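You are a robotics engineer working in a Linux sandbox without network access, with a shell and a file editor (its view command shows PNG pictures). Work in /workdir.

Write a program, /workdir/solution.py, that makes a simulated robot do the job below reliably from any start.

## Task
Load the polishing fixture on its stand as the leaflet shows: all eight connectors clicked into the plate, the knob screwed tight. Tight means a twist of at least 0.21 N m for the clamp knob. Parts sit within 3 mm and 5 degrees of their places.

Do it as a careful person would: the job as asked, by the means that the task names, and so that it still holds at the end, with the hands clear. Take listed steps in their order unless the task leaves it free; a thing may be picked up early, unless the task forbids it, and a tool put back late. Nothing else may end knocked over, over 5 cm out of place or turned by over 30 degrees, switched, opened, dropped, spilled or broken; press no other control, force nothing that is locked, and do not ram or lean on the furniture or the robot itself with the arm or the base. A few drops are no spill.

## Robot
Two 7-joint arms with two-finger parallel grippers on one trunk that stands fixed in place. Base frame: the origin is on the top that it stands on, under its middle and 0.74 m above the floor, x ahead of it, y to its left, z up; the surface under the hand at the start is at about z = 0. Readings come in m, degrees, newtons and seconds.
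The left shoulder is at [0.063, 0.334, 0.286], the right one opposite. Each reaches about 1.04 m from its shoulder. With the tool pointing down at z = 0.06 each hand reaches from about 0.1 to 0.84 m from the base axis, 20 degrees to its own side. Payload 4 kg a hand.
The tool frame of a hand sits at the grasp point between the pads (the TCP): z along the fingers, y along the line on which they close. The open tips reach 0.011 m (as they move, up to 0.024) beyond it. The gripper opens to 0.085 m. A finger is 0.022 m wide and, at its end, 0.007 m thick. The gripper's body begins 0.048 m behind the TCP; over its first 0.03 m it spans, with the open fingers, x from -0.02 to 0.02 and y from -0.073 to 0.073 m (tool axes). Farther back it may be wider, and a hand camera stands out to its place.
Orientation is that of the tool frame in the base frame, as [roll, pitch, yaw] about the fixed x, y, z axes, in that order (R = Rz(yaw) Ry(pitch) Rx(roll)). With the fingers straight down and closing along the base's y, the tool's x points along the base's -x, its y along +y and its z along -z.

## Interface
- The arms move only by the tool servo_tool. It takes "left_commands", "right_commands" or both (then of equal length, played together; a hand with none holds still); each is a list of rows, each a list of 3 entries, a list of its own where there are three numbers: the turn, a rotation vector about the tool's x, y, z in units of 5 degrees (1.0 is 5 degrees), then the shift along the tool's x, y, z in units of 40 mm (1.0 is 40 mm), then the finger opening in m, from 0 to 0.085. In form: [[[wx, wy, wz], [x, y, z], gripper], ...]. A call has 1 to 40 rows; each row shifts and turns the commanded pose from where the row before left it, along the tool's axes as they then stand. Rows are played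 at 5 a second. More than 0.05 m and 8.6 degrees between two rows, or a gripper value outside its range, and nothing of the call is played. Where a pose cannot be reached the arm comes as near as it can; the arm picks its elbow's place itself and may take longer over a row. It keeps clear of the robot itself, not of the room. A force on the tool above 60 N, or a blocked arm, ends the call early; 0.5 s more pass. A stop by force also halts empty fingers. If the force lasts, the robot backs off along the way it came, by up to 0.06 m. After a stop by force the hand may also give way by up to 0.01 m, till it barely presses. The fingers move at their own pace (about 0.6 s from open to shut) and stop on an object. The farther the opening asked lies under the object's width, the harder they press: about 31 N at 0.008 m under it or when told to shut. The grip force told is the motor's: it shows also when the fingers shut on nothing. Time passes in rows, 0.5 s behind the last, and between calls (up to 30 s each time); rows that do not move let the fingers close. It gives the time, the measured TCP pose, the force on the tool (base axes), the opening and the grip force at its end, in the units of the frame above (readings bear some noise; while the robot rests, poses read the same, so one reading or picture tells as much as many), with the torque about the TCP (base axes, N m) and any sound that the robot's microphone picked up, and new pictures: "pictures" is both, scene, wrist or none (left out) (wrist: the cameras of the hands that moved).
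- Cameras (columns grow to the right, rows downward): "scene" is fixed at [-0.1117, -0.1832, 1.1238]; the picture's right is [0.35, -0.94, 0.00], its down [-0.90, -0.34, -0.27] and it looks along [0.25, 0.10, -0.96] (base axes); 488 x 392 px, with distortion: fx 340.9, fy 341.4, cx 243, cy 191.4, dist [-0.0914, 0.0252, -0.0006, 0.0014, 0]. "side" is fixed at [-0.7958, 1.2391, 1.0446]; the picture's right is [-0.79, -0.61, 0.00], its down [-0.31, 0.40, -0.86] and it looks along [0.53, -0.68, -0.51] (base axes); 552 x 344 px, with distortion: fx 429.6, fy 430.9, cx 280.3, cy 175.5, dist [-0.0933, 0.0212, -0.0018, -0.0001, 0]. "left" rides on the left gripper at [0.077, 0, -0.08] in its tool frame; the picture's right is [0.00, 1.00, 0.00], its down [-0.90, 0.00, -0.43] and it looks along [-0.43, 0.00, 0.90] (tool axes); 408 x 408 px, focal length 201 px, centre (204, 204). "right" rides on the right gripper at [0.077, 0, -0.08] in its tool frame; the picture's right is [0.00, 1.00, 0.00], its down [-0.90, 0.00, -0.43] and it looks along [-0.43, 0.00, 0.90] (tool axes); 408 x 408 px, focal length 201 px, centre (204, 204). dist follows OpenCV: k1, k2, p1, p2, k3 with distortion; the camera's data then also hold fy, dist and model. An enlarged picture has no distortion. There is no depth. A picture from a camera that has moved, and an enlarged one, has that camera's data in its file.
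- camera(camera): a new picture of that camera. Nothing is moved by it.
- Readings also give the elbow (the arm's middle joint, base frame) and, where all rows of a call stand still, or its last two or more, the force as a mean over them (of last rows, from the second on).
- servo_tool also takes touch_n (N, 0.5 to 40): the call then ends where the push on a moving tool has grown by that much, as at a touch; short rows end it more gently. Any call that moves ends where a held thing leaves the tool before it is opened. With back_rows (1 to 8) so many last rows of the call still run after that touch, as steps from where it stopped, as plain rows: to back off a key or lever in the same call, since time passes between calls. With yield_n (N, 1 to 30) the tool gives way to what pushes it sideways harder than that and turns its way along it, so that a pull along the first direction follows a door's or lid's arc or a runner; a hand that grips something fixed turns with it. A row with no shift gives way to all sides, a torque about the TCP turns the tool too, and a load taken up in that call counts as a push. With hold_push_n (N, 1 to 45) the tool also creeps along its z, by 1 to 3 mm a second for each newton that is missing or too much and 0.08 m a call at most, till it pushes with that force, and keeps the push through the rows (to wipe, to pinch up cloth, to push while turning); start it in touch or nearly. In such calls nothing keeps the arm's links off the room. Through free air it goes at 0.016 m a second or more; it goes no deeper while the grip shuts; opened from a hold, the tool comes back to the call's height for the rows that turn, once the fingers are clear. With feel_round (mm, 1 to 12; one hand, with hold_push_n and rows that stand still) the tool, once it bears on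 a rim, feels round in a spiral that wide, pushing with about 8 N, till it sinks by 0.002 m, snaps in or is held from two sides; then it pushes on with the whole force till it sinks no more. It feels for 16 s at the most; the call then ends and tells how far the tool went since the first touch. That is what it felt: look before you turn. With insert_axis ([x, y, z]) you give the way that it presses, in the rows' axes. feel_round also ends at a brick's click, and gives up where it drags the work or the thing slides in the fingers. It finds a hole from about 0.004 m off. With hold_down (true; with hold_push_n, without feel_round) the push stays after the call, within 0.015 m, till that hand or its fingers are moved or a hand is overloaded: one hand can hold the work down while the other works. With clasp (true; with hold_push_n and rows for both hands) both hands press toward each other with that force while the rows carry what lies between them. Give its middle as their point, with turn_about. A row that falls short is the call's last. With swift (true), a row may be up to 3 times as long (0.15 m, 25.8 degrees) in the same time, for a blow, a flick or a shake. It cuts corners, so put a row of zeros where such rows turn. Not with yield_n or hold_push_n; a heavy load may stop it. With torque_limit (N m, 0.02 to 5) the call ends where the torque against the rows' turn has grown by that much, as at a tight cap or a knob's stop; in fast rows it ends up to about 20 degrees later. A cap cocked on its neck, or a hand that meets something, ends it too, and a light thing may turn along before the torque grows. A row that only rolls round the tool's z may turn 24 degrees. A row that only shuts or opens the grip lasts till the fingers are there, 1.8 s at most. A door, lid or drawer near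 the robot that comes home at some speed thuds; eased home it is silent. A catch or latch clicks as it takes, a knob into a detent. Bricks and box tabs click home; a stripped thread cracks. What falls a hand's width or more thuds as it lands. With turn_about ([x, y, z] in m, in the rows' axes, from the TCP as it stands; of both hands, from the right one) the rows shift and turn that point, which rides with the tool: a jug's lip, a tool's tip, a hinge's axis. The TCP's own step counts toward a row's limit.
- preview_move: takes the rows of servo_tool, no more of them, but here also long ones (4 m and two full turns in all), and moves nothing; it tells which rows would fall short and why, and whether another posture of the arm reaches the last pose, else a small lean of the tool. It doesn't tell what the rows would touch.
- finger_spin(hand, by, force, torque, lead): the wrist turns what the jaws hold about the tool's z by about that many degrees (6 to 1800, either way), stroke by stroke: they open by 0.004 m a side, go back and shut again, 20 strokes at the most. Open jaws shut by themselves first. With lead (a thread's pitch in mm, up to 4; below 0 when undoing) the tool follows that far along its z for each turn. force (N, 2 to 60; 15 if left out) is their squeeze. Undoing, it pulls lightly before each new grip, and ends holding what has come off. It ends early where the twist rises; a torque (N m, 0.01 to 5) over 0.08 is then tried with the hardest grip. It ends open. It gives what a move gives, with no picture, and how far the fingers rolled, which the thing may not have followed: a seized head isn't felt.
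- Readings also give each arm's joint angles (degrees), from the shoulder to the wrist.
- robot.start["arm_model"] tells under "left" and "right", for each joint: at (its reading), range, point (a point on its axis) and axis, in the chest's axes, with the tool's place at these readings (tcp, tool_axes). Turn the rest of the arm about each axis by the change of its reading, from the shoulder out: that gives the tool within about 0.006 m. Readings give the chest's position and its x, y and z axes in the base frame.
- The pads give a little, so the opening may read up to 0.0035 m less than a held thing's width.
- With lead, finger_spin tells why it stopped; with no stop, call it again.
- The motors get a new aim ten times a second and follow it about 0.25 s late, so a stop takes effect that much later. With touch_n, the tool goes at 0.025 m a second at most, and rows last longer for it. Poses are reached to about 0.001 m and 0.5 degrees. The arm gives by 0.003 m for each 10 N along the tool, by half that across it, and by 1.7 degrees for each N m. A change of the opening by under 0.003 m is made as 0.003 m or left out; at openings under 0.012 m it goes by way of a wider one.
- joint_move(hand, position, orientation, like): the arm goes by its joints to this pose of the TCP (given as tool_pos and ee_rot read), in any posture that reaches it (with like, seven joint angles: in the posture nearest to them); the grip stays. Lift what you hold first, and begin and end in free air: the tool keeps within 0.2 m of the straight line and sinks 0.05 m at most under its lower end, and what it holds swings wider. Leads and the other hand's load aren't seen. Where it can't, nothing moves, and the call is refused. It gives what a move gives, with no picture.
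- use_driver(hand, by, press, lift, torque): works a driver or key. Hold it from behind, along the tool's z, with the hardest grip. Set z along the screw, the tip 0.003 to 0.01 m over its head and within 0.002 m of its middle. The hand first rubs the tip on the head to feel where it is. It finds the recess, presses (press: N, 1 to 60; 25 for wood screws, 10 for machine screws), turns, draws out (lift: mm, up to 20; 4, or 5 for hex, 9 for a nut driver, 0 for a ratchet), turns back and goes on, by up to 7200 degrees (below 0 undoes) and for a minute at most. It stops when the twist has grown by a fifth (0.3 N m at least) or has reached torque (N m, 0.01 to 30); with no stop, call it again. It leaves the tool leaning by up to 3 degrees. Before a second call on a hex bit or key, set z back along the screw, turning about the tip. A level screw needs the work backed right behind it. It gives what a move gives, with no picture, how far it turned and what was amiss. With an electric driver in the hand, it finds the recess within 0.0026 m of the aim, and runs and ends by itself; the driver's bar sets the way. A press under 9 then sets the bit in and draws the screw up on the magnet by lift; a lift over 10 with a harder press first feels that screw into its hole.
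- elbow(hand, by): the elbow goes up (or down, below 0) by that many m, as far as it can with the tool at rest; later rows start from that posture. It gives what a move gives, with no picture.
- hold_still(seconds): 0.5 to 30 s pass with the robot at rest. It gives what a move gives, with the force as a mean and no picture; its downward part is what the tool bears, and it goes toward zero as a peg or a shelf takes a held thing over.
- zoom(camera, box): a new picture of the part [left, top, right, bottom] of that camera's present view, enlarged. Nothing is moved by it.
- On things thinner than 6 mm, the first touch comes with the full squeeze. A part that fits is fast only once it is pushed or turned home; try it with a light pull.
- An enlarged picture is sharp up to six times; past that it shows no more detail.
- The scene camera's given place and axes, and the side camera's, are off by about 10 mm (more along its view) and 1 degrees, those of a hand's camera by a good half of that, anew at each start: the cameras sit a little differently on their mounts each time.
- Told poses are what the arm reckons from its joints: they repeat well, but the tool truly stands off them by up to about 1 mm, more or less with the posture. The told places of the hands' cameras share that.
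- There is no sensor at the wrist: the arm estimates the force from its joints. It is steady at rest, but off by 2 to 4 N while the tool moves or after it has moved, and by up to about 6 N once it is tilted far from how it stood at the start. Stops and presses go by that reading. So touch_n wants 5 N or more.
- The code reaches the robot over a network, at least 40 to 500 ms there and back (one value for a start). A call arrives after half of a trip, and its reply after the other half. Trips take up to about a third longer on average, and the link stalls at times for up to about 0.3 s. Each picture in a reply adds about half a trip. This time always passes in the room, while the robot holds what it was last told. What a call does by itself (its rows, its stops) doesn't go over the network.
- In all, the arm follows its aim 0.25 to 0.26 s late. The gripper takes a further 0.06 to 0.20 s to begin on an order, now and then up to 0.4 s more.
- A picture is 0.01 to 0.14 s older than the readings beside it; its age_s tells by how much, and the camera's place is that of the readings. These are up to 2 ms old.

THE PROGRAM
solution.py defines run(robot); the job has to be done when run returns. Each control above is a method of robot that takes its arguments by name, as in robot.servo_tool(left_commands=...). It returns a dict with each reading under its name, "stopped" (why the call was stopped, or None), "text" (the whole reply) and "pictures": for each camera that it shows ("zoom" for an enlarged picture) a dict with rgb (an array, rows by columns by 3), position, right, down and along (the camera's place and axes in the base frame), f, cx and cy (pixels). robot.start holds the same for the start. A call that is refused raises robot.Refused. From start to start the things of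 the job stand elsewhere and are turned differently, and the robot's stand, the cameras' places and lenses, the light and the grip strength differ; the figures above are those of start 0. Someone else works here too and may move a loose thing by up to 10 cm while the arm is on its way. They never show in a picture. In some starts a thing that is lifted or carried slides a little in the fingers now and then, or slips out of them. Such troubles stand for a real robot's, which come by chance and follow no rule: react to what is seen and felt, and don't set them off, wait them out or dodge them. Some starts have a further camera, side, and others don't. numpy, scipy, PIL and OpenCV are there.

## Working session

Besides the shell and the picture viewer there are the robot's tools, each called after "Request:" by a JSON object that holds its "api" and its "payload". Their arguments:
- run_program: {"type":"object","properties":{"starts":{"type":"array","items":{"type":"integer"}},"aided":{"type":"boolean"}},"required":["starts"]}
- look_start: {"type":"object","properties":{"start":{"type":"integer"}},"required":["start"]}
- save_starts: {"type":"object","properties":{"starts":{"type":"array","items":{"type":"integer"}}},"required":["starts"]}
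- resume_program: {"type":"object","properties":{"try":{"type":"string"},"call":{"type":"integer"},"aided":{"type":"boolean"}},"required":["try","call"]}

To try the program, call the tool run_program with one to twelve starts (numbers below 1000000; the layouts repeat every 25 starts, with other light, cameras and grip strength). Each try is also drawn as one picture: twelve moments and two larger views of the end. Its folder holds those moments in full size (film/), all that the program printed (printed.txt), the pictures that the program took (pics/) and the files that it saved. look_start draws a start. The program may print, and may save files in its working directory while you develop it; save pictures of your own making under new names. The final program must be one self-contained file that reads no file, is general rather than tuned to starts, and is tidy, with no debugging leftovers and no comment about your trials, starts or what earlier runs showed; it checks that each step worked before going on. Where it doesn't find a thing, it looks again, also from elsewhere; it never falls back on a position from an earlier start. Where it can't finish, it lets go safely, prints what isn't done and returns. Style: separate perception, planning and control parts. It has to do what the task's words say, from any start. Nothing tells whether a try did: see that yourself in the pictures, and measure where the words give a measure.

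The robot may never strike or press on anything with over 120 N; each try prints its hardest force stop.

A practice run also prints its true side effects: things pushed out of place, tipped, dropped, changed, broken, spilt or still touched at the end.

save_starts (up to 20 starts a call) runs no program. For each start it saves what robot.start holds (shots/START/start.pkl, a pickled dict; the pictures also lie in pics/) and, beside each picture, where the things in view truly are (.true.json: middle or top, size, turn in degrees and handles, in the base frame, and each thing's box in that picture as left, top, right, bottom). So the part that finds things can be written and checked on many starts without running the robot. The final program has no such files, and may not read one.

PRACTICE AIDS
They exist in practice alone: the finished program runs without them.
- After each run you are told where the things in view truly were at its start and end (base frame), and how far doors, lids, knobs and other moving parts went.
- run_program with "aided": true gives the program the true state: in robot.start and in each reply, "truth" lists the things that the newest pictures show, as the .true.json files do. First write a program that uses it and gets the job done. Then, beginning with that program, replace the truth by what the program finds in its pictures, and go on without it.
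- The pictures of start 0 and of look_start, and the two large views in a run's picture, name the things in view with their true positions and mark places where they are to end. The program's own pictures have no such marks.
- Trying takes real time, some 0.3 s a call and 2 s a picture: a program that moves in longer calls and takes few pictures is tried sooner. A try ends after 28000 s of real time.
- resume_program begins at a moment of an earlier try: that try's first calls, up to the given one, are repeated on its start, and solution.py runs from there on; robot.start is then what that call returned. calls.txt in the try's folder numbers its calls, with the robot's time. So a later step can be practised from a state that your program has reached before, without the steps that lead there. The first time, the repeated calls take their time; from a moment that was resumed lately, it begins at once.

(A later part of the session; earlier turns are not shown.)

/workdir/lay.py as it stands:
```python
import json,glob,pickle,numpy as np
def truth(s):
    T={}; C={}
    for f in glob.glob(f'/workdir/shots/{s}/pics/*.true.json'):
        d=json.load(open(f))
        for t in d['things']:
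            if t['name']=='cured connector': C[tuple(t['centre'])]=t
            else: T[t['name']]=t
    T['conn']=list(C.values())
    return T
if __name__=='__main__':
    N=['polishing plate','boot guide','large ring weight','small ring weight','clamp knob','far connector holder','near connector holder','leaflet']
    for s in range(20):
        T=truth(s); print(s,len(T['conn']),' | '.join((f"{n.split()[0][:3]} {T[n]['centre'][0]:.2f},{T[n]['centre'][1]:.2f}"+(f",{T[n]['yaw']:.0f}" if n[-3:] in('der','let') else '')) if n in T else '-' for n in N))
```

View /workdir/runs/034_start80/film.png

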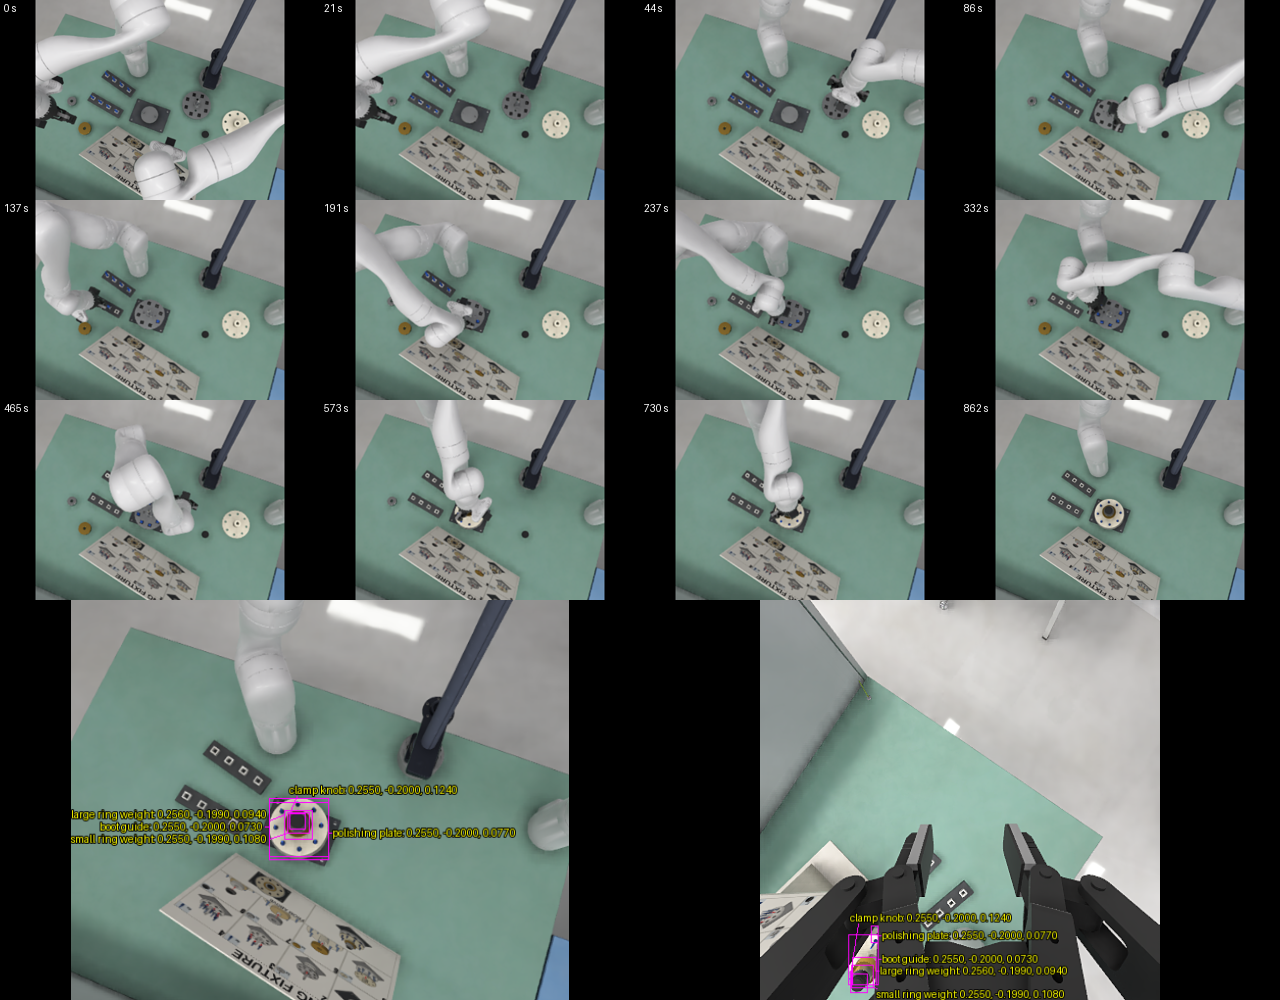

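Request:
{"api": "run_program", "payload": {"starts": [88,89,90,91,92,93,94,102,105,107,114,116]}}

```text
start 88: the program ran to its end; ended at 625 s after 325 calls; force stops 0; side effects: none; picture: runs/035_start88/film.png
truly, at the start (base frame, m): polishing plate middle [0.25, 0.318, 0.047], turned -74.0 degrees; boot guide middle [0.218, 0.553, 0.015], turned 153.0 degrees; large ring weight middle [-0.012, -0.237, 0.007], turned -80.0 degrees; small ring weight middle [0.256, -0.223, 0.007], turned 103.0 degrees; cured connector middle [0.095, 0.051, 0.036], turned -73.0 degrees; cured connector middle [0.107, 0.011, 0.036], turned -73.0 degrees; cured connector middle [0.12, -0.029, 0.036], turned -73.0 degrees; cured connector middle [0.132, -0.069, 0.036], turned -73.0 degrees; cured connector middle [0.247, -0.041, 0.036], turned -57.0 degrees; cured connector middle [0.27, -0.076, 0.036], turned -57.0 degrees; cured connector middle [0.293, -0.111, 0.036], turned -57.0 degrees; cured connector middle [0.316, -0.146, 0.036], turned -57.0 degrees; clamp knob middle [0.073, 0.127, 0.009], turned 36.0 degrees; leaflet middle [0.462, 0.047, 0.133], turned -91.0 degrees; far connector holder middle [0.281, -0.093, 0.009], turned -57.0 degrees; near connector holder middle [0.113, -0.009, 0.009], turned -73.0 degrees
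truly, at the end (base frame, m): polishing plate middle [0.205, 0.1, 0.077], turned -89.0 degrees; boot guide middle [0.205, 0.1, 0.073], turned 91.0 degrees; large ring weight middle [0.205, 0.1, 0.094], turned -2.0 degrees; small ring weight middle [0.205, 0.1, 0.108], turned 100.0 degrees; cured connector middle [0.161, 0.081, 0.061], turned -90.0 degrees; cured connector middle [0.16, 0.118, 0.061], turned -89.0 degrees; cured connector middle [0.187, 0.056, 0.061], turned -89.0 degrees; cured connector middle [0.224, 0.056, 0.061], turned -90.0 degrees; clamp knob middle [0.205, 0.1, 0.124], turned -5.0 degrees
The fixture is loaded and the knob is tight.
end {'calls': 325, 't': 625.4, 'pics': 106}

start 89: the program ran to its end; ended at 811 s after 379 calls; force stops 0; side effects: none; picture: runs/035_start89/film.png
truly, at the start (base frame, m): polishing plate middle [0.114, -0.095, 0.047], turned 20.0 degrees; boot guide middle [-0.092, -0.213, 0.015], turned 67.0 degrees; large ring weight middle [0.421, -0.588, 0.007], turned -149.0 degrees; small ring weight middle [0.486, -0.322, 0.007], turned -137.0 degrees; cured connector middle [0.299, -0.406, 0.036], turned -66.0 degrees; cured connector middle [0.316, -0.444, 0.036], turned -66.0 degrees; cured connector middle [0.333, -0.482, 0.036], turned -66.0 degrees; cured connector middle [0.351, -0.521, 0.036], turned -66.0 degrees; cured connector middle [0.404, -0.346, 0.036], turned -54.0 degrees; cured connector middle [0.429, -0.38, 0.036], turned -54.0 degrees; cured connector middle [0.454, -0.414, 0.036], turned -54.0 degrees; cured connector middle [0.478, -0.448, 0.036], turned -54.0 degrees; clamp knob middle [0.29, -0.137, 0.009], turned -178.0 degrees; leaflet middle [0.382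, 0.017, 0.133], turned -40.0 degrees; near connector holder middle [0.325, -0.463, 0.009], turned -66.0 degrees; far connector holder middle [0.441, -0.397, 0.009], turned -54.0 degrees
truly, at the end (base frame, m): polishing plate middle [0.251, -0.244, 0.077], turned -43.0 degrees; boot guide middle [0.251, -0.244, 0.073], turned 91.0 degrees; large ring weight middle [0.251, -0.245, 0.094], turned -103.0 degrees; small ring weight middle [0.251, -0.245, 0.108], turned -149.0 degrees; cured connector middle [0.206, -0.227, 0.061], turned -43.0 degrees; cured connector middle [0.271, -0.288, 0.061], turned -43.0 degrees; cured connector middle [0.234, -0.289, 0.061], turned -44.0 degrees; cured connector middle [0.207, -0.264, 0.061], turned -43.0 degrees; cured connector middle [0.232, -0.2, 0.061], turned -44.0 degrees; cured connector middle [0.295, -0.225, 0.061], turned -43.0 degrees; cured connector middle [0.268, -0.199, 0.061], turned -45.0 degrees; cured connector middle [0.296, -0.261, 0.061], turned -44.0 degrees; clamp knob middle [0.251, -0.244, 0.124], turned 130.0 degrees
Setback: the polishing plate has slid in the fingers.
Setback: the polishing plate has slid in the fingers.
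Setback: the fingers met something beside the small ring weight.
Setback: something was moved.
The fixture is loaded and the knob is tight.
end {'calls': 379, 't': 810.5, 'pics': 115}

start 90: the program ran to its end; ended at 689 s after 340 calls; force stops 0; side effects: none; picture: runs/035_start90/film.png
truly, at the start (base frame, m): polishing plate middle [0.197, 0.17, 0.047], turned -122.0 degrees; boot guide middle [0.289, 0.389, 0.015], turned 157.0 degrees; large ring weight middle [0.414, -0.348, 0.007], turned -102.0 degrees; small ring weight middle [0.385, -0.2, 0.007], turned -176.0 degrees; cured connector middle [0.189, -0.174, 0.036], turned -98.0 degrees; cured connector middle [0.183, -0.216, 0.036], turned -98.0 degrees; cured connector middle [0.177, -0.257, 0.036], turned -98.0 degrees; cured connector middle [0.172, -0.299, 0.036], turned -98.0 degrees; cured connector middle [0.289, -0.129, 0.036], turned -84.0 degrees; cured connector middle [0.294, -0.171, 0.036], turned -84.0 degrees; cured connector middle [0.298, -0.213, 0.036], turned -84.0 degrees; cured connector middle [0.302, -0.255, 0.036], turned -84.0 degrees; clamp knob middle [0.497, 0.268, 0.009], turned -43.0 degrees; leaflet middle [0.533, -0.077, 0.133], turned -87.0 degrees; far connector holder middle [0.296, -0.192, 0.009], turned -84.0 degrees
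truly, at the end (base frame, m): polishing plate middle [0.255, 0.0, 0.077], turned -89.0 degrees; boot guide middle [0.255, 0.0, 0.073], turned 136.0 degrees; large ring weight middle [0.254, 0.001, 0.095], turned 18.0 degrees; small ring weight middle [0.255, 0.001, 0.108], turned -148.0 degrees; cured connector middle [0.236, 0.044, 0.061], turned -89.0 degrees; cured connector middle [0.238, -0.044, 0.061], turned -89.0 degrees; cured connector middle [0.211, -0.019, 0.061], turned -89.0 degrees; cured connector middle [0.21, 0.018, 0.061], turned 91.0 degrees; cured connector middle [0.274, -0.044, 0.061], turned -89.0 degrees; cured connector middle [0.272, 0.045, 0.061], turned -89.0 degrees; cured connector middle [0.3, -0.017, 0.061], turned -88.0 degrees; cured connector middle [0.299, 0.02, 0.061], turned -89.0 degrees; clamp knob middle [0.255, 0.0, 0.124], turned -136.0 degrees
Setback: the fingers didn't close on the boot guide.
Setback: something was moved.
Setback: the boot guide has slid in the fingers.
The fixture is loaded and the knob is tight.
end {'calls': 340, 't': 688.6, 'pics': 111}

start 91: the program ran to its end; ended at 802 s after 437 calls; force stops 0; side effects: none; picture: runs/035_start91/film.png
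truly, at the start (base frame, m): polishing plate middle [0.22, -0.031, 0.047], turned -36.0 degrees; boot guide middle [0.124, 0.193, 0.015], turned -99.0 degrees; large ring weight middle [0.061, -0.485, 0.007], turned 95.0 degrees; small ring weight middle [0.394, -0.484, 0.007], turned -115.0 degrees; cured connector middle [0.187, -0.371, 0.036], turned -74.0 degrees; cured connector middle [0.198, -0.411, 0.036], turned -74.0 degrees; cured connector middle [0.21, -0.452, 0.036], turned -74.0 degrees; cured connector middle [0.222, -0.492, 0.036], turned -74.0 degrees; cured connector middle [0.344, -0.277, 0.036], turned -99.0 degrees; cured connector middle [0.338, -0.318, 0.036], turned -99.0 degrees; cured connector middle [0.331, -0.36, 0.036], turned -99.0 degrees; cured connector middle [0.324, -0.401, 0.036], turned -99.0 degrees; clamp knob middle [0.403, 0.05, 0.009], turned 79.0 degrees; leaflet middle [0.511, -0.196, 0.133], turned -91.0 degrees; far connector holder middle [0.334, -0.339, 0.009], turned -99.0 degrees; near connector holder middle [0.204, -0.431, 0.009], turned -74.0 degrees
truly, at the end (base frame, m): polishing plate middle [0.255, -0.2, 0.077], turned -89.0 degrees; boot guide middle [0.255, -0.199, 0.073], turned -134.0 degrees; large ring weight middle [0.255, -0.199, 0.094], turned 96.0 degrees; small ring weight middle [0.255, -0.2, 0.108], turned -88.0 degrees; cured connector middle [0.211, -0.219, 0.061], turned -88.0 degrees; cured connector middle [0.238, -0.245, 0.061], turned 91.0 degrees; cured connector middle [0.21, -0.182, 0.061], turned -90.0 degrees; cured connector middle [0.236, -0.156, 0.061], turned 90.0 degrees; cured connector middle [0.299, -0.181, 0.061], turned -89.0 degrees; cured connector middle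 [0.273, -0.155, 0.061], turned -89.0 degrees; cured connector middle [0.274, -0.244, 0.061], turned -89.0 degrees; cured connector middle [0.3, -0.218, 0.061], turned -88.0 degrees; clamp knob middle [0.255, -0.2, 0.124], turned 36.0 degrees
Setback: the polishing plate doesn't go down.
Setback: the polishing plate has slid in the fingers.
The fixture is loaded and the knob is tight.
end {'calls': 437, 't': 801.6, 'pics': 129}

start 92: the program ran to its end; ended at 615 s after 350 calls; force stops 0; side effects: none; picture: runs/035_start92/film.png
truly, at the start (base frame, m): polishing plate middle [0.243, 0.269, 0.047], turned -97.0 degrees; boot guide middle [0.304, 0.492, 0.015], turned -157.0 degrees; large ring weight middle [0.171, -0.406, 0.007], turned -25.0 degrees; small ring weight middle [0.015, -0.215, 0.007], turned 178.0 degrees; cured connector middle [0.103, -0.005, 0.036], turned -68.0 degrees; cured connector middle [0.118, -0.044, 0.036], turned -68.0 degrees; cured connector middle [0.134, -0.083, 0.036], turned -68.0 degrees; cured connector middle [0.15, -0.122, 0.036], turned -68.0 degrees; cured connector middle [0.308, -0.045, 0.036], turned -93.0 degrees; cured connector middle [0.306, -0.087, 0.036], turned -93.0 degrees; cured connector middle [0.304, -0.129, 0.036], turned -93.0 degrees; cured connector middle [0.302, -0.171, 0.036], turned -93.0 degrees; clamp knob middle [0.302, 0.136, 0.009], turned 5.0 degrees; leaflet middle [0.481, 0.1, 0.133], turned -86.0 degrees; far connector holder middle [0.305, -0.108, 0.009], turned -93.0 degrees
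truly, at the end (base frame, m): polishing plate middle [0.205, 0.05, 0.077], turned -90.0 degrees; boot guide middle [0.205, 0.05, 0.073], turned 135.0 degrees; large ring weight middle [0.205, 0.05, 0.094], turned -71.0 degrees; small ring weight middle [0.205, 0.05, 0.108], turned -123.0 degrees; cured connector middle [0.161, 0.069, 0.061], turned -91.0 degrees; cured connector middle [0.186, 0.006, 0.061], turned -90.0 degrees; cured connector middle [0.161, 0.032, 0.061], turned -90.0 degrees; cured connector middle [0.187, 0.094, 0.061], turned -90.0 degrees; cured connector middle [0.249, 0.032, 0.061], turned -90.0 degrees; cured connector middle [0.249, 0.068, 0.061], turned -90.0 degrees; cured connector middle [0.223, 0.094, 0.061], turned -90.0 degrees; cured connector middle [0.223, 0.005, 0.061], turned -90.0 degrees; clamp knob middle [0.205, 0.05, 0.124], turned -43.0 degrees
Setback: the fingers didn't close on the boot guide.
Setback: something was moved.
The fixture is loaded and the knob is tight.
end {'calls': 350, 't': 614.9, 'pics': 114}

start 93: the program ran to its end; ended at 412 s after 240 calls; force stops 0; side effects: none; picture: runs/035_start93/film.png
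truly, at the start (base frame, m): polishing plate middle [0.119, 0.104, 0.047], turned 86.0 degrees; boot guide middle [0.356, 0.302, 0.015], turned -56.0 degrees; large ring weight middle [0.288, -0.469, 0.007], turned 99.0 degrees; small ring weight middle [0.434, -0.338, 0.007], turned -29.0 degrees; cured connector middle [0.178, -0.263, 0.036], turned -89.0 degrees; cured connector middle [0.179, -0.305, 0.036], turned -89.0 degrees; cured connector middle [0.179, -0.347, 0.036], turned -89.0 degrees; cured connector middle [0.18, -0.389, 0.036], turned -89.0 degrees; cured connector middle [0.271, -0.229, 0.036], turned -98.0 degrees; cured connector middle [0.266, -0.27, 0.036], turned -98.0 degrees; cured connector middle [0.26, -0.312, 0.036], turned -98.0 degrees; cured connector middle [0.255, -0.354, 0.036], turned -98.0 degrees; clamp knob middle [0.371, 0.132, 0.009], turned 177.0 degrees; leaflet middle [0.517, -0.065, 0.133], turned -89.0 degrees; leaflet middle [0.876, -0.18, 0.133], turned 90.0 degrees; far connector holder middle [0.263, -0.291, 0.009], turned -98.0 degrees
truly, at the end (base frame, m): polishing plate middle [0.255, -0.1, 0.077], turned 90.0 degrees; boot guide middle [0.356, 0.302, 0.015], turned -56.0 degrees; large ring weight middle [0.288, -0.469, 0.007], turned 99.0 degrees; small ring weight middle [0.434, -0.338, 0.007], turned -29.0 degrees; cured connector middle [0.236, -0.278, 0.004], turned 164.0 degrees; cured connector middle [0.21, -0.082, 0.061], turned 91.0 degrees; cured connector middle [0.212, -0.118, 0.061], turned -91.0 degrees; cured connector middle [0.236, -0.055, 0.061], turned -89.0 degrees; cured connector middle [0.273, -0.055, 0.062], turned -89.0 degrees; cured connector middle [0.274, -0.144, 0.061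], turned -90.0 degrees; cured connector middle [0.299, -0.081, 0.061], turned -89.0 degrees; cured connector middle [0.299, -0.118, 0.062], turned -90.0 degrees; clamp knob middle [0.371, 0.132, 0.009], turned 177.0 degrees
Setback: the connector slipped out.
Setback: no grasp brings the connector on.
Setback: no grasp brings the connector on.
Setback: no grasp brings the connector on.
Setback: no grasp brings the connector on.
Setback: no grasp brings the connector on.
Setback: no grasp brings the connector on.
Setback: no grasp brings the connector on.
Setback: no grasp brings the connector on.
Setback: no grasp brings the connector on.
Setback: no grasp brings the connector on.
Setback: no grasp brings the connector on.
Setback: no grasp brings the connector on.
Setback: no grasp brings the connector on.
Setback: no grasp brings the connector on.
Setback: no grasp brings the connector on.
Setback: no grasp brings the connector on.
Setback: no grasp brings the connector on.
Setback: no grasp brings the connector on.
Setback: no grasp brings the connector on.
Setback: no grasp brings the connector on.
Setback: no grasp brings the connector on.
Stopped (Failure): too many setbacks in a row.
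Not done: the near four connectors, the boot guide, the large ring weight, the small ring weight, the clamp knob.
end {'calls': 240, 't': 411.9, 'pics': 78}

start 94: the program ran to its end; ended at 668 s after 346 calls; force stops 0; side effects: none; picture: runs/035_start94/film.png
truly, at the start (base frame, m): polishing plate middle [0.15, 0.182, 0.047], turned -150.0 degrees; boot guide middle [0.21, 0.4, 0.015], turned -35.0 degrees; large ring weight middle [0.161, -0.386, 0.007], turned 179.0 degrees; small ring weight middle [0.098, -0.221, 0.007], turned 142.0 degrees; cured connector middle [0.19, -0.127, 0.036], turned -76.0 degrees; cured connector middle [0.2, -0.168, 0.036], turned -76.0 degrees; cured connector middle [0.21, -0.209, 0.036], turned -76.0 degrees; cured connector middle [0.22, -0.249, 0.036], turned -76.0 degrees; cured connector middle [0.332, -0.127, 0.036], turned -94.0 degrees; cured connector middle [0.329, -0.169, 0.036], turned -94.0 degrees; cured connector middle [0.327, -0.211, 0.036], turned -94.0 degrees; cured connector middle [0.324, -0.253, 0.036], turned -94.0 degrees; clamp knob middle [0.288, 0.136, 0.009], turned -24.0 degrees; leaflet middle [0.472, -0.007, 0.133], turned -89.0 degrees; far connector holder middle [0.328, -0.19, 0.009], turned -94.0 degrees; near connector holder middle [0.205, -0.188, 0.009], turned -76.0 degrees
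truly, at the end (base frame, m): polishing plate middle [0.255, 0.0, 0.077], turned 91.0 degrees; boot guide middle [0.256, 0.0, 0.073], turned 1.0 degrees; large ring weight middle [0.256, 0.0, 0.094], turned 165.0 degrees; small ring weight middle [0.256, 0.0, 0.108], turned 68.0 degrees; cured connector middle [0.236, 0.044, 0.061], turned -89.0 degrees; cured connector middle [0.211, 0.017, 0.061], turned -89.0 degrees; cured connector middle [0.238, -0.045, 0.061], turned -89.0 degrees; cured connector middle [0.211, -0.019, 0.061], turned -89.0 degrees; cured connector middle [0.274, -0.044, 0.061], turned -89.0 degrees; cured connector middle [0.273, 0.044, 0.061], turned -89.0 degrees; cured connector middle [0.299, 0.019, 0.061], turned -89.0 degrees; cured connector middle [0.3, -0.018, 0.061], turned -89.0 degrees; clamp knob middle [0.255, 0.0, 0.124], turned -50.0 degrees
Setback: the polishing plate has slid in the fingers.
Setback: the large ring weight has slid in the fingers.
The fixture is loaded and the knob is tight.
end {'calls': 346, 't': 667.5, 'pics': 100}

start 102: the program ran to its end; ended at 867 s after 411 calls; force stops 0; side effects: none; picture: runs/035_start102/film.png
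truly, at the start (base frame, m): polishing plate middle [0.054, -0.143, 0.047], turned 136.0 degrees; boot guide middle [-0.168, -0.096, 0.015], turned -99.0 degrees; large ring weight middle [0.371, -0.518, 0.007], turned 156.0 degrees; small ring weight middle [0.652, -0.332, 0.007], turned 144.0 degrees; cured connector middle [0.185, -0.364, 0.036], turned -25.0 degrees; cured connector middle [0.223, -0.382, 0.036], turned -25.0 degrees; cured connector middle [0.261, -0.4, 0.036], turned -25.0 degrees; cured connector middle [0.299, -0.418, 0.036], turned -25.0 degrees; cured connector middle [0.364, -0.379, 0.036], turned -19.0 degrees; cured connector middle [0.404, -0.392, 0.036], turned -19.0 degrees; cured connector middle [0.444, -0.406, 0.036], turned -19.0 degrees; cured connector middle [0.484, -0.419, 0.036], turned -19.0 degrees; clamp knob middle [0.358, -0.218, 0.009], turned -92.0 degrees; leaflet middle [0.461, -0.048, 0.133], turned -37.0 degrees; far connector holder middle [0.424, -0.399, 0.009], turned -19.0 degrees; near connector holder middle [0.242, -0.391, 0.009], turned -25.0 degrees
truly, at the end (base frame, m): polishing plate middle [0.251, -0.244, 0.077], turned 136.0 degrees; boot guide middle [0.251, -0.243, 0.073], turned -46.0 degrees; large ring weight middle [0.251, -0.243, 0.094], turned 69.0 degrees; small ring weight middle [0.251, -0.244, 0.108], turned 43.0 degrees; cured connector middle [0.207, -0.262, 0.061], turned 135.0 degrees; cured connector middle [0.233, -0.288, 0.061], turned 136.0 degrees; cured connector middle [0.27, -0.288, 0.061], turned -44.0 degrees; cured connector middle [0.206, -0.226, 0.061], turned 135.0 degrees; cured connector middle [0.295, -0.225, 0.061], turned -45.0 degrees; cured connector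 middle [0.232, -0.2, 0.061], turned 136.0 degrees; cured connector middle [0.295, -0.262, 0.061], turned -45.0 degrees; cured connector middle [0.269, -0.199, 0.061], turned 136.0 degrees; clamp knob middle [0.251, -0.244, 0.124], turned -134.0 degrees
Setback: the connector doesn't find its socket.
Setback: the connector slipped out.
Setback: the boot guide has slid in the fingers.
Setback: the clamp knob has slid in the fingers.
Setback: the clamp knob has slid in the fingers.
The fixture is loaded and the knob is tight.
end {'calls': 411, 't': 866.7, 'pics': 124}

start 105: the program ran to its end; ended at 736 s after 374 calls; force stops 0; side effects: none; picture: runs/035_start105/film.png
truly, at the start (base frame, m): polishing plate middle [0.138, -0.019, 0.047], turned -171.0 degrees; boot guide middle [0.16, 0.175, 0.015], turned -107.0 degrees; large ring weight middle [0.41, -0.45, 0.007], turned 6.0 degrees; small ring weight middle [0.317, -0.557, 0.007], turned 171.0 degrees; cured connector middle [0.181, -0.329, 0.036], turned -105.0 degrees; cured connector middle [0.17, -0.369, 0.036], turned -105.0 degrees; cured connector middle [0.159, -0.41, 0.036], turned -105.0 degrees; cured connector middle [0.148, -0.45, 0.036], turned -105.0 degrees; cured connector middle [0.29, -0.344, 0.036], turned -99.0 degrees; cured connector middle [0.284, -0.385, 0.036], turned -99.0 degrees; cured connector middle [0.277, -0.427, 0.036], turned -99.0 degrees; cured connector middle [0.27, -0.468, 0.036], turned -99.0 degrees; clamp knob middle [0.25, 0.058, 0.009], turned -143.0 degrees; far connector holder middle [0.28, -0.406, 0.009], turned -99.0 degrees; leaflet middle [0.483, -0.132, 0.133], turned -101.0 degrees; near connector holder middle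 [0.164, -0.389, 0.009], turned -105.0 degrees
truly, at the end (base frame, m): polishing plate middle [0.255, -0.2, 0.077], turned -89.0 degrees; boot guide middle [0.255, -0.2, 0.073], turned -44.0 degrees; large ring weight middle [0.256, -0.2, 0.094], turned 37.0 degrees; small ring weight middle [0.255, -0.2, 0.108], turned -98.0 degrees; cured connector middle [0.238, -0.245, 0.061], turned 92.0 degrees; cured connector middle [0.211, -0.219, 0.061], turned -88.0 degrees; cured connector middle [0.21, -0.182, 0.061], turned -88.0 degrees; cured connector middle [0.236, -0.156, 0.061], turned 91.0 degrees; cured connector middle [0.272, -0.155, 0.061], turned -89.0 degrees; cured connector middle [0.274, -0.244, 0.061], turned 90.0 degrees; cured connector middle [0.299, -0.181, 0.061], turned -89.0 degrees; cured connector middle [0.3, -0.217, 0.061], turned -89.0 degrees; clamp knob middle [0.255, -0.2, 0.124], turned 130.0 degrees
Setback: the connector has slid in the fingers.
The fixture is loaded and the knob is tight.
end {'calls': 374, 't': 735.9, 'pics': 116}

start 107: the program ran to its end; ended at 922 s after 412 calls; force stops 0; side effects: none; picture: runs/035_start107/film.png
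truly, at the start (base frame, m): polishing plate middle [0.243, 0.027, 0.047], turned -50.0 degrees; boot guide middle [0.358, 0.27, 0.015], turned 83.0 degrees; large ring weight middle [0.214, -0.611, 0.007], turned 75.0 degrees; small ring weight middle [0.422, -0.524, 0.007], turned 133.0 degrees; cured connector middle [0.15, -0.315, 0.036], turned -79.0 degrees; cured connector middle [0.158, -0.356, 0.036], turned -79.0 degrees; cured connector middle [0.166, -0.398, 0.036], turned -79.0 degrees; cured connector middle [0.174, -0.439, 0.036], turned -79.0 degrees; cured connector middle [0.284, -0.377, 0.036], turned -75.0 degrees; cured connector middle [0.295, -0.418, 0.036], turned -75.0 degrees; cured connector middle [0.306, -0.458, 0.036], turned -75.0 degrees; cured connector middle [0.317, -0.499, 0.036], turned -75.0 degrees; clamp knob middle [0.442, 0.014, 0.009], turned 85.0 degrees; leaflet middle [0.462, -0.242, 0.133], turned -92.0 degrees; far connector holder middle [0.3, -0.438, 0.009], turned -75.0 degrees
truly, at the end (base frame, m): polishing plate middle [0.255, -0.2, 0.077], turned -89.0 degrees; boot guide middle [0.255, -0.201, 0.073], turned 46.0 degrees; large ring weight middle [0.254, -0.2, 0.094], turned -119.0 degrees; small ring weight middle [0.255, -0.2, 0.108], turned -105.0 degrees; cured connector middle [0.21, -0.183, 0.061], turned 94.0 degrees; cured connector middle [0.238, -0.245, 0.061], turned -89.0 degrees; cured connector middle [0.211, -0.22, 0.061], turned -91.0 degrees; cured connector middle [0.236, -0.156, 0.061], turned 91.0 degrees; cured connector middle [0.272, -0.156, 0.061], turned -89.0 degrees; cured connector middle [0.3, -0.218, 0.061], turned -89.0 degrees; cured connector middle [0.274, -0.244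, 0.061], turned 92.0 degrees; cured connector middle [0.299, -0.181, 0.061], turned 92.0 degrees; clamp knob middle [0.255, -0.2, 0.124], turned 12.0 degrees
Setback: a joint move was refused: it found no way there; nothing moved.
Setback: the boot guide has slid in the fingers.
The fixture is loaded and the knob is tight.
end {'calls': 412, 't': 921.9, 'pics': 126}

start 114: the program ran to its end; ended at 886 s after 408 calls; force stops 0; side effects: none; picture: runs/035_start114/film.png
truly, at the start (base frame, m): polishing plate middle [0.114, -0.095, 0.047], turned 20.0 degrees; boot guide middle [-0.092, -0.213, 0.015], turned 67.0 degrees; large ring weight middle [0.421, -0.588, 0.007], turned -149.0 degrees; small ring weight middle [0.486, -0.322, 0.007], turned -137.0 degrees; cured connector middle [0.299, -0.406, 0.036], turned -66.0 degrees; cured connector middle [0.316, -0.444, 0.036], turned -66.0 degrees; cured connector middle [0.333, -0.482, 0.036], turned -66.0 degrees; cured connector middle [0.351, -0.521, 0.036], turned -66.0 degrees; cured connector middle [0.404, -0.346, 0.036], turned -54.0 degrees; cured connector middle [0.429, -0.38, 0.036], turned -54.0 degrees; cured connector middle [0.454, -0.414, 0.036], turned -54.0 degrees; cured connector middle [0.478, -0.448, 0.036], turned -54.0 degrees; clamp knob middle [0.29, -0.137, 0.009], turned -178.0 degrees; leaflet middle [0.382, 0.017, 0.133], turned -40.0 degrees; far connector holder middle [0.441, -0.397, 0.009], turned -54.0 degrees; near connector holder middle [0.325, -0.463, 0.009], turned -66.0 degrees
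truly, at the end (base frame, m): polishing plate middle [0.251, -0.244, 0.077], turned -43.0 degrees; boot guide middle [0.251, -0.245, 0.073], turned 92.0 degrees; large ring weight middle [0.252, -0.244, 0.094], turned -58.0 degrees; small ring weight middle [0.251, -0.244, 0.108], turned -105.0 degrees; cured connector middle [0.234, -0.289, 0.061], turned -44.0 degrees; cured connector middle [0.271, -0.288, 0.061], turned -43.0 degrees; cured connector middle [0.206, -0.227, 0.061], turned -43.0 degrees; cured connector middle [0.207, -0.264, 0.061], turned -44.0 degrees; cured connector middle [0.232, -0.2, 0.061], turned -43.0 degrees; cured connector middle [0.295, -0.225, 0.061], turned -43.0 degrees; cured connector middle [0.268, -0.199, 0.061], turned -44.0 degrees; cured connector middle [0.296, -0.261, 0.061], turned -43.0 degrees; clamp knob middle [0.251, -0.244, 0.124], turned 98.0 degrees
Setback: the left arm didn't arrive: stopped (left hand): the held thing left the tool; the commanded pose is now the measured one.
Setback: the connector slipped out.
The fixture is loaded and the knob is tight.
end {'calls': 408, 't': 885.5, 'pics': 122}

start 116: the program ran to its end; ended at 752 s after 376 calls; force stops 0; side effects: none; picture: runs/035_start116/film.png
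truly, at the start (base frame, m): polishing plate middle [0.22, -0.031, 0.047], turned -36.0 degrees; boot guide middle [0.124, 0.193, 0.015], turned -99.0 degrees; large ring weight middle [0.061, -0.485, 0.007], turned 95.0 degrees; small ring weight middle [0.394, -0.484, 0.007], turned -115.0 degrees; cured connector middle [0.187, -0.371, 0.036], turned -74.0 degrees; cured connector middle [0.198, -0.411, 0.036], turned -74.0 degrees; cured connector middle [0.21, -0.452, 0.036], turned -74.0 degrees; cured connector middle [0.222, -0.492, 0.036], turned -74.0 degrees; cured connector middle [0.344, -0.277, 0.036], turned -99.0 degrees; cured connector middle [0.338, -0.318, 0.036], turned -99.0 degrees; cured connector middle [0.331, -0.36, 0.036], turned -99.0 degrees; cured connector middle [0.324, -0.401, 0.036], turned -99.0 degrees; clamp knob middle [0.403, 0.05, 0.009], turned 79.0 degrees; leaflet middle [0.511, -0.196, 0.133], turned -91.0 degrees; far connector holder middle [0.334, -0.339, 0.009], turned -99.0 degrees; near connector holder middle [0.204, -0.431, 0.009], turned -74.0 degrees
truly, at the end (base frame, m): polishing plate middle [0.255, -0.2, 0.077], turned -89.0 degrees; boot guide middle [0.255, -0.201, 0.073], turned 180.0 degrees; large ring weight middle [0.255, -0.2, 0.094], turned 90.0 degrees; small ring weight middle [0.255, -0.201, 0.108], turned -15.0 degrees; cured connector middle [0.21, -0.183, 0.061], turned -90.0 degrees; cured connector middle [0.237, -0.245, 0.061], turned 92.0 degrees; cured connector middle [0.211, -0.22, 0.061], turned -90.0 degrees; cured connector middle [0.236, -0.156, 0.061], turned 91.0 degrees; cured connector middle [0.274, -0.244, 0.061], turned -89.0 degrees; cured connector middle [0.273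, -0.156, 0.061], turned -89.0 degrees; cured connector middle [0.299, -0.181, 0.061], turned -90.0 degrees; cured connector middle [0.3, -0.218, 0.061], turned -89.0 degrees; clamp knob middle [0.255, -0.2, 0.124], turned 80.0 degrees
Setback: the polishing plate slipped out.
Setback: the connector has slid in the fingers.
The fixture is loaded and the knob is tight.
end {'calls': 376, 't': 752.0, 'pics': 115}
```

```bash
cd /workdir && grep -E "WORLD|silh|slipped|holder" runs/035_start93/debug.txt | cut -c1-520 | tail -8; cat p5.py; cat p2.py | head -24
```

```text
[153 t225] PRINT Setback: the connector slipped out.
[162 t231]   silh#60,57 mid[ 235.82 -278.42    4.5 ] lean90 dir74 s0.85/1.00
[165 t241]   fit#62 connector holder [ 178.47 -325.67   -0.44] d[-0.07  0.06 -0.44] y90.7 s0.89/1.00
[168 t244]   fit#63 connector holder [ 178.68 -325.89   -0.32] d[ 0.21 -0.22 -0.32] y90.7 s0.88/1.00
[190 t283]   fit#68 connector holder [ 178.14 -325.98   -0.11] d[-0.54 -0.09 -0.11] y90.7 s0.92/0.87
[193 t286]   fit#69 connector holder [ 179.14 -326.21    0.9 ] d[ 0.99 -0.24  0.9 ] y90.6 s0.93/0.58
[217 t328]   fit#74 connector holder [ 179.25 -324.44   -0.27] d[ 0.12  1.77 -0.27] y90.6 s0.94/1.00
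[220 t331]   fit#75 connector holder [ 178.52 -325.86    0.57] d[-0.73 -1.42  0.57] y90.7 s0.97/1.00
# coverage of hemmed-in connectors by grasp families
from p2 import *
import collections
rng=np.random.default_rng(2)
def tight():
    BODIES[HOLDER]=np.vstack([sheet_balls((-77,-14,0),(154,0,0),(0,28,0),9),balls(SLOT_SPOTS+8*UP,11)])
    BODIES[STAND]=np.vstack([sheet_balls((-70,-45,-2),(140,0,0),(0,90,0),12),disc_balls(39,23,10),balls([(-26,0,35),(26,0,35)],6)])
if 't' in sys.argv[2]: tight()
FAM=dict(base=FALLEN_GRASPS,off=[g for g in FREEING_GRASPS[0] if g.way[1]<30],tip=[g for g in FREEING_GRASPS[0] if g.way[1]>30],end0=[g for g in FREEING_GRASPS[1] if g.way[0]==0],endt=[g for g in FREEING_GRASPS[1] if g.way[0]])
for g in FREEING_GRASPS[1][::8]:
    T=LYING@g.pose; print(g.way,apply(T,[(x*MM,0,finger_reach(g.opening)) for x in(-11,11)])[:,1:].round(4).tolist(),T[:3,2].round(2))
rows=[]
for s in eval(sys.argv[1]):
    st,W,K=build(s); arms=[A(sd,K[sd],REST) for sd in K]; P=Planner(W,arms); S,PL=W.one(STAND),W.one(PLATE)
    for a in arms: a.gap=.017
    PL.put(S.pose@upright(0,0,.03),S)
    B=inverse(bench_frame(S.pose,W.one(LEAFLET).pose)); far=lambda t:-(B@t.pose)[1,3]
    socks=sorted([Thing(CONNECTOR,frame((sp+3*UP)*MM),PL) for sp in SOCKET_SPOTS],key=far)
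    Hs=sorted(W.all(HOLDER),key=far)
    for H,sk in zip(Hs,(socks[:4],socks[4:])):
        cons=W.on(H)
        for c in cons: c.put(sk[cons.index(c)].pose,PL)
        c=cons[-1]; keep=c.place
        for rep in range(8):
            T=H if rep<6 else S; L,Wd=np.array(T.kind.size[:2])/2
            for _ in range(5000):
                top=rep==5
                pose=T.pose@upright(*(rng.uniform(-1,1,2)*(L+40,Wd+40)*MM),8*MM*top,rng.random()*360 if rng.random()<.6 else rng.normal(0,12)+180*rng.integers(2))@LYING
                pts=apply(pose,[(0,y*r*MM,z*MM) for z,r in ((0,3),(2,4.5),(12,4.5),(24,4.5),(34,4),(45,2.9),(55,1.8)) for y in(-1,1)])
                loc=apply(inverse(T.pose),pts)/MM; d=np.max(np.abs(loc[:,:2])-(L,Wd),axis=1).min()
                if top:
                    if (np.abs(loc[:6,:2])<(L,Wd)).all() and np.abs(loc[:,None,:2]-SLOT_SPOTS[:,:2]).max(axis=2).min()>9: break
                elif 0<d<15 and not any(t.kind.covers(apply(inverse(t.pose),q)) for t in W.things if t.kind not in(CONNECTOR,) and t.carrier is None for q in pts): break
            c.put(pose); r={}
            for n,gs in FAM.items(): r[n]=any(P.picks(arm,[c],gs) for arm in arms)
            ang=abs((np.degrees(np.arctan2(*(inverse(T.pose)@pose)[[1,0],2]))+90)%180-90)
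            rows.append(r)
            if not any(r.values()): print(s,T.kind.name[:5],'top' if top else '',f"gap{d:.0f} ang{ang:.0f} mid",loc[6:8,:2].mean(0).round(),'foot',loc[:2,:2].mean(0).round(),flush=True)
        c.place,c.carrier=keep,PL
print(len(rows))
for k in range(5):
  for combo in itertools.combinations(list(FAM)[1:],k): print(combo,round(np.mean([r['base'] or any(r[n] for n in combo) for r in rows]),3))
from p1 import *
class A:
    def __init__(s,side,k,q): s.side,s.kinematics,s.joints,s.gap,s.shunned=side,k,np.array(q),.085,[]
    @property
    def pose(s): return s.kinematics.forward(s.joints[None])[0][0]
def at_bottom(arm,stance):
    q=arm.kinematics.postures((stance.target.pose@stance.grasp.pose)[None])[0]
    return q[np.nanargmin(np.abs(q-stance.joints).max(axis=1))]
def sim(s,verbose=True):
    st,W,K=build(s); arms=[A(sd,K[sd],st[sd+'_joint angles']) for sd in K]; P=Planner(W,arms); busy=None; line=''; T=0; t00=time.time()
    S,PL=W.one(STAND),W.one(PLATE); out=[]; n=[0,0,0]; helps=[]
    def go(arm,q):
        nonlocal T
        t0=time.time(); p=P.path(arm,q)
        if p is None: arm.joints=q; return 'NOPATH'
        d=sum(travel_time(a,b)+.7 for a,b in zip([arm.joints]+p,p)); T+=d; arm.joints=q
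        return f"{len(p)}:{d:.0f}"+(f"({time.time()-t0:.0f}s)" if time.time()-t0>1 else '')
    def move(things,seats):
        nonlocal busy
        while seats:
            t0=time.time(); t=P.next_transfer(things,seats,busy); dt=time.time()-t0
            if not t: out.append(f"{things[0].kind.name[:5]} NONE"); th=things.pop(); g=seats.pop(); th.put(g.pose,g.carrier); continue
            arm=t.arm; th=t.pick.target; r=''; seat=t.place.target; o=P.other(arm)
            if arm is not busy:
```

```bash
cd /workdir && cat p1.py | head -30; grep -E "WORLD" runs/035_start93/debug.txt | cut -c1-520; awk '/^\[13[0-9] /,/^\[163 /' runs/035_start93/debug.txt | grep -E "PICK|PLACE|PRINT|holder|silh" | cut -c1-150; python3 lv.py 035_start93 57 60 -c 2 -n
```

```text
from dev import *
from lay import truth
load('a','b','c','d','e','f','g'); G=globals()
F=pickle.load(open('found.pkl','rb'))
def build(s):
    st=pickle.load(open(f'shots/{s}/start.pkl','rb')); T=truth(s); W=World(); f=F[s]
    for n,t in T.items():
        for k in (HOLDER,PLATE,GUIDE,LARGE_RING,SMALL_RING,KNOB):
            if n.endswith(k.name): W.things.append(Thing(k,upright(*t['centre'][:2],0,t['yaw'])))
    for n,p,sc in f['found']:
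        if n=='stand' and not W.one(STAND): W.things.append(Thing(STAND,upright(*p[:2,3],0,yaw_of(p))))
        if n!='stand' and len(W.all(HOLDER))<2 and apart(p,W.one(HOLDER).pose)>.04: W.things.append(Thing(HOLDER,upright(*p[:2,3],0,yaw_of(p))))
    if len(W.all(HOLDER))<2:
        H=W.one(HOLDER); c=np.array([t['centre'] for t in T['conn'] if abs(apply(inverse(H.pose),t['centre'])[1])>.02])
        W.things.append(Thing(HOLDER,upright(*c.mean(0)[:2],0,np.degrees(np.arctan2(*np.linalg.svd(c[:,:2]-c[:,:2].mean(0))[2][0][::-1])))))
    for H in W.all(HOLDER):
        for sp in SLOT_SPOTS: W.things.append(Thing(CONNECTOR,frame((sp+8*UP)*MM),H))
    W.things.append(Thing(LEAFLET,upright(*f['leaflet'][:2,3],0,yaw_of(f['leaflet'])))); W.mat=f['corners']; W.partition=find_partition(W.mat,bench_frame(W.one(STAND).pose,W.one(LEAFLET).pose),W.one(LEAFLET).pose)
    chest=frame(st['chest position'],np.transpose(st['chest axes']))
    K={sd:Kinematics(st['arm_model'][sd],chest) for sd in('left','right')}
    return st,W,K
if __name__=='__main__':
    for s in range(20):
        st,W,K=build(s); S=W.one(STAND); L=W.one(LEAFLET)
        print(s,None if S is None else (S.pose[:2,3],round(yaw_of(S.pose))),round(yaw_of(L.pose)),None if S is None else apply(inverse(L.pose),S.pose[:3,3]),np.array(st['left_joint angles']).round(),np.array(st['right_joint angles']).round())
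    print(K['left'].limits.T,K['left'].axes,K['right'].axes)
    for sd in K:
        print(K[sd].forward(np.array([[0,-10,0,95,0,70,0],[60,-10,0,95,0,70,0.]]))[0][:,:3,3])
    print({k.name:len(v) for k,v in BODIES.items()},len(PARTITION),len(MAST))
[25 t32] WORLD [('small ring weight', [0.435, -0.337], 0), ('clamp knob', [0.371, 0.132], 0), ('connector holder', [0.265, -0.292], 82), ('large ring weight', [0.29, -0.469], 0), ('stand', [0.255, -0.101], 90), ('connector holder', [0.179, -0.327], 91), ('polishing plate', [0.118, 0.103], 86), ('leaflet', [0.517, -0.065], -90), ('boot guide', [0.357, 0.303], 35), ('connector', [0.257, -0.354], 82), ('connector', [0.262, -0.313], 82), ('connector', [0.268, -0.271], 82), ('connector', [0.273, -0.229], 82), ('connecto
[143 t211] PICK connector left (0, 0) c8 [ 178.51 -263.61    7.73]
[146 t214]   fit#53 connector holder [ 179.21 -325.25   -0.82] d[-0.2   1.36 -0.82] y90.7 s0.83/1.00
[149 t216]   fit#54 connector holder [ 178.54 -325.73   -0.48] d[-0.67 -0.48 -0.48] y90.6 s0.87/0.90
[152 t223] PLACE connector left (0, 0) c3 [ 236.76 -144.27   33.47] 
[153 t225] PRINT Setback: the connector slipped out.
[162 t231]   silh#60,57 mid[ 235.82 -278.42    4.5 ] lean90 dir74 s0.85/1.00
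[162 t231] PICK connector left (90, -15) c2 [ 178.33 -304.73    7.52]
```

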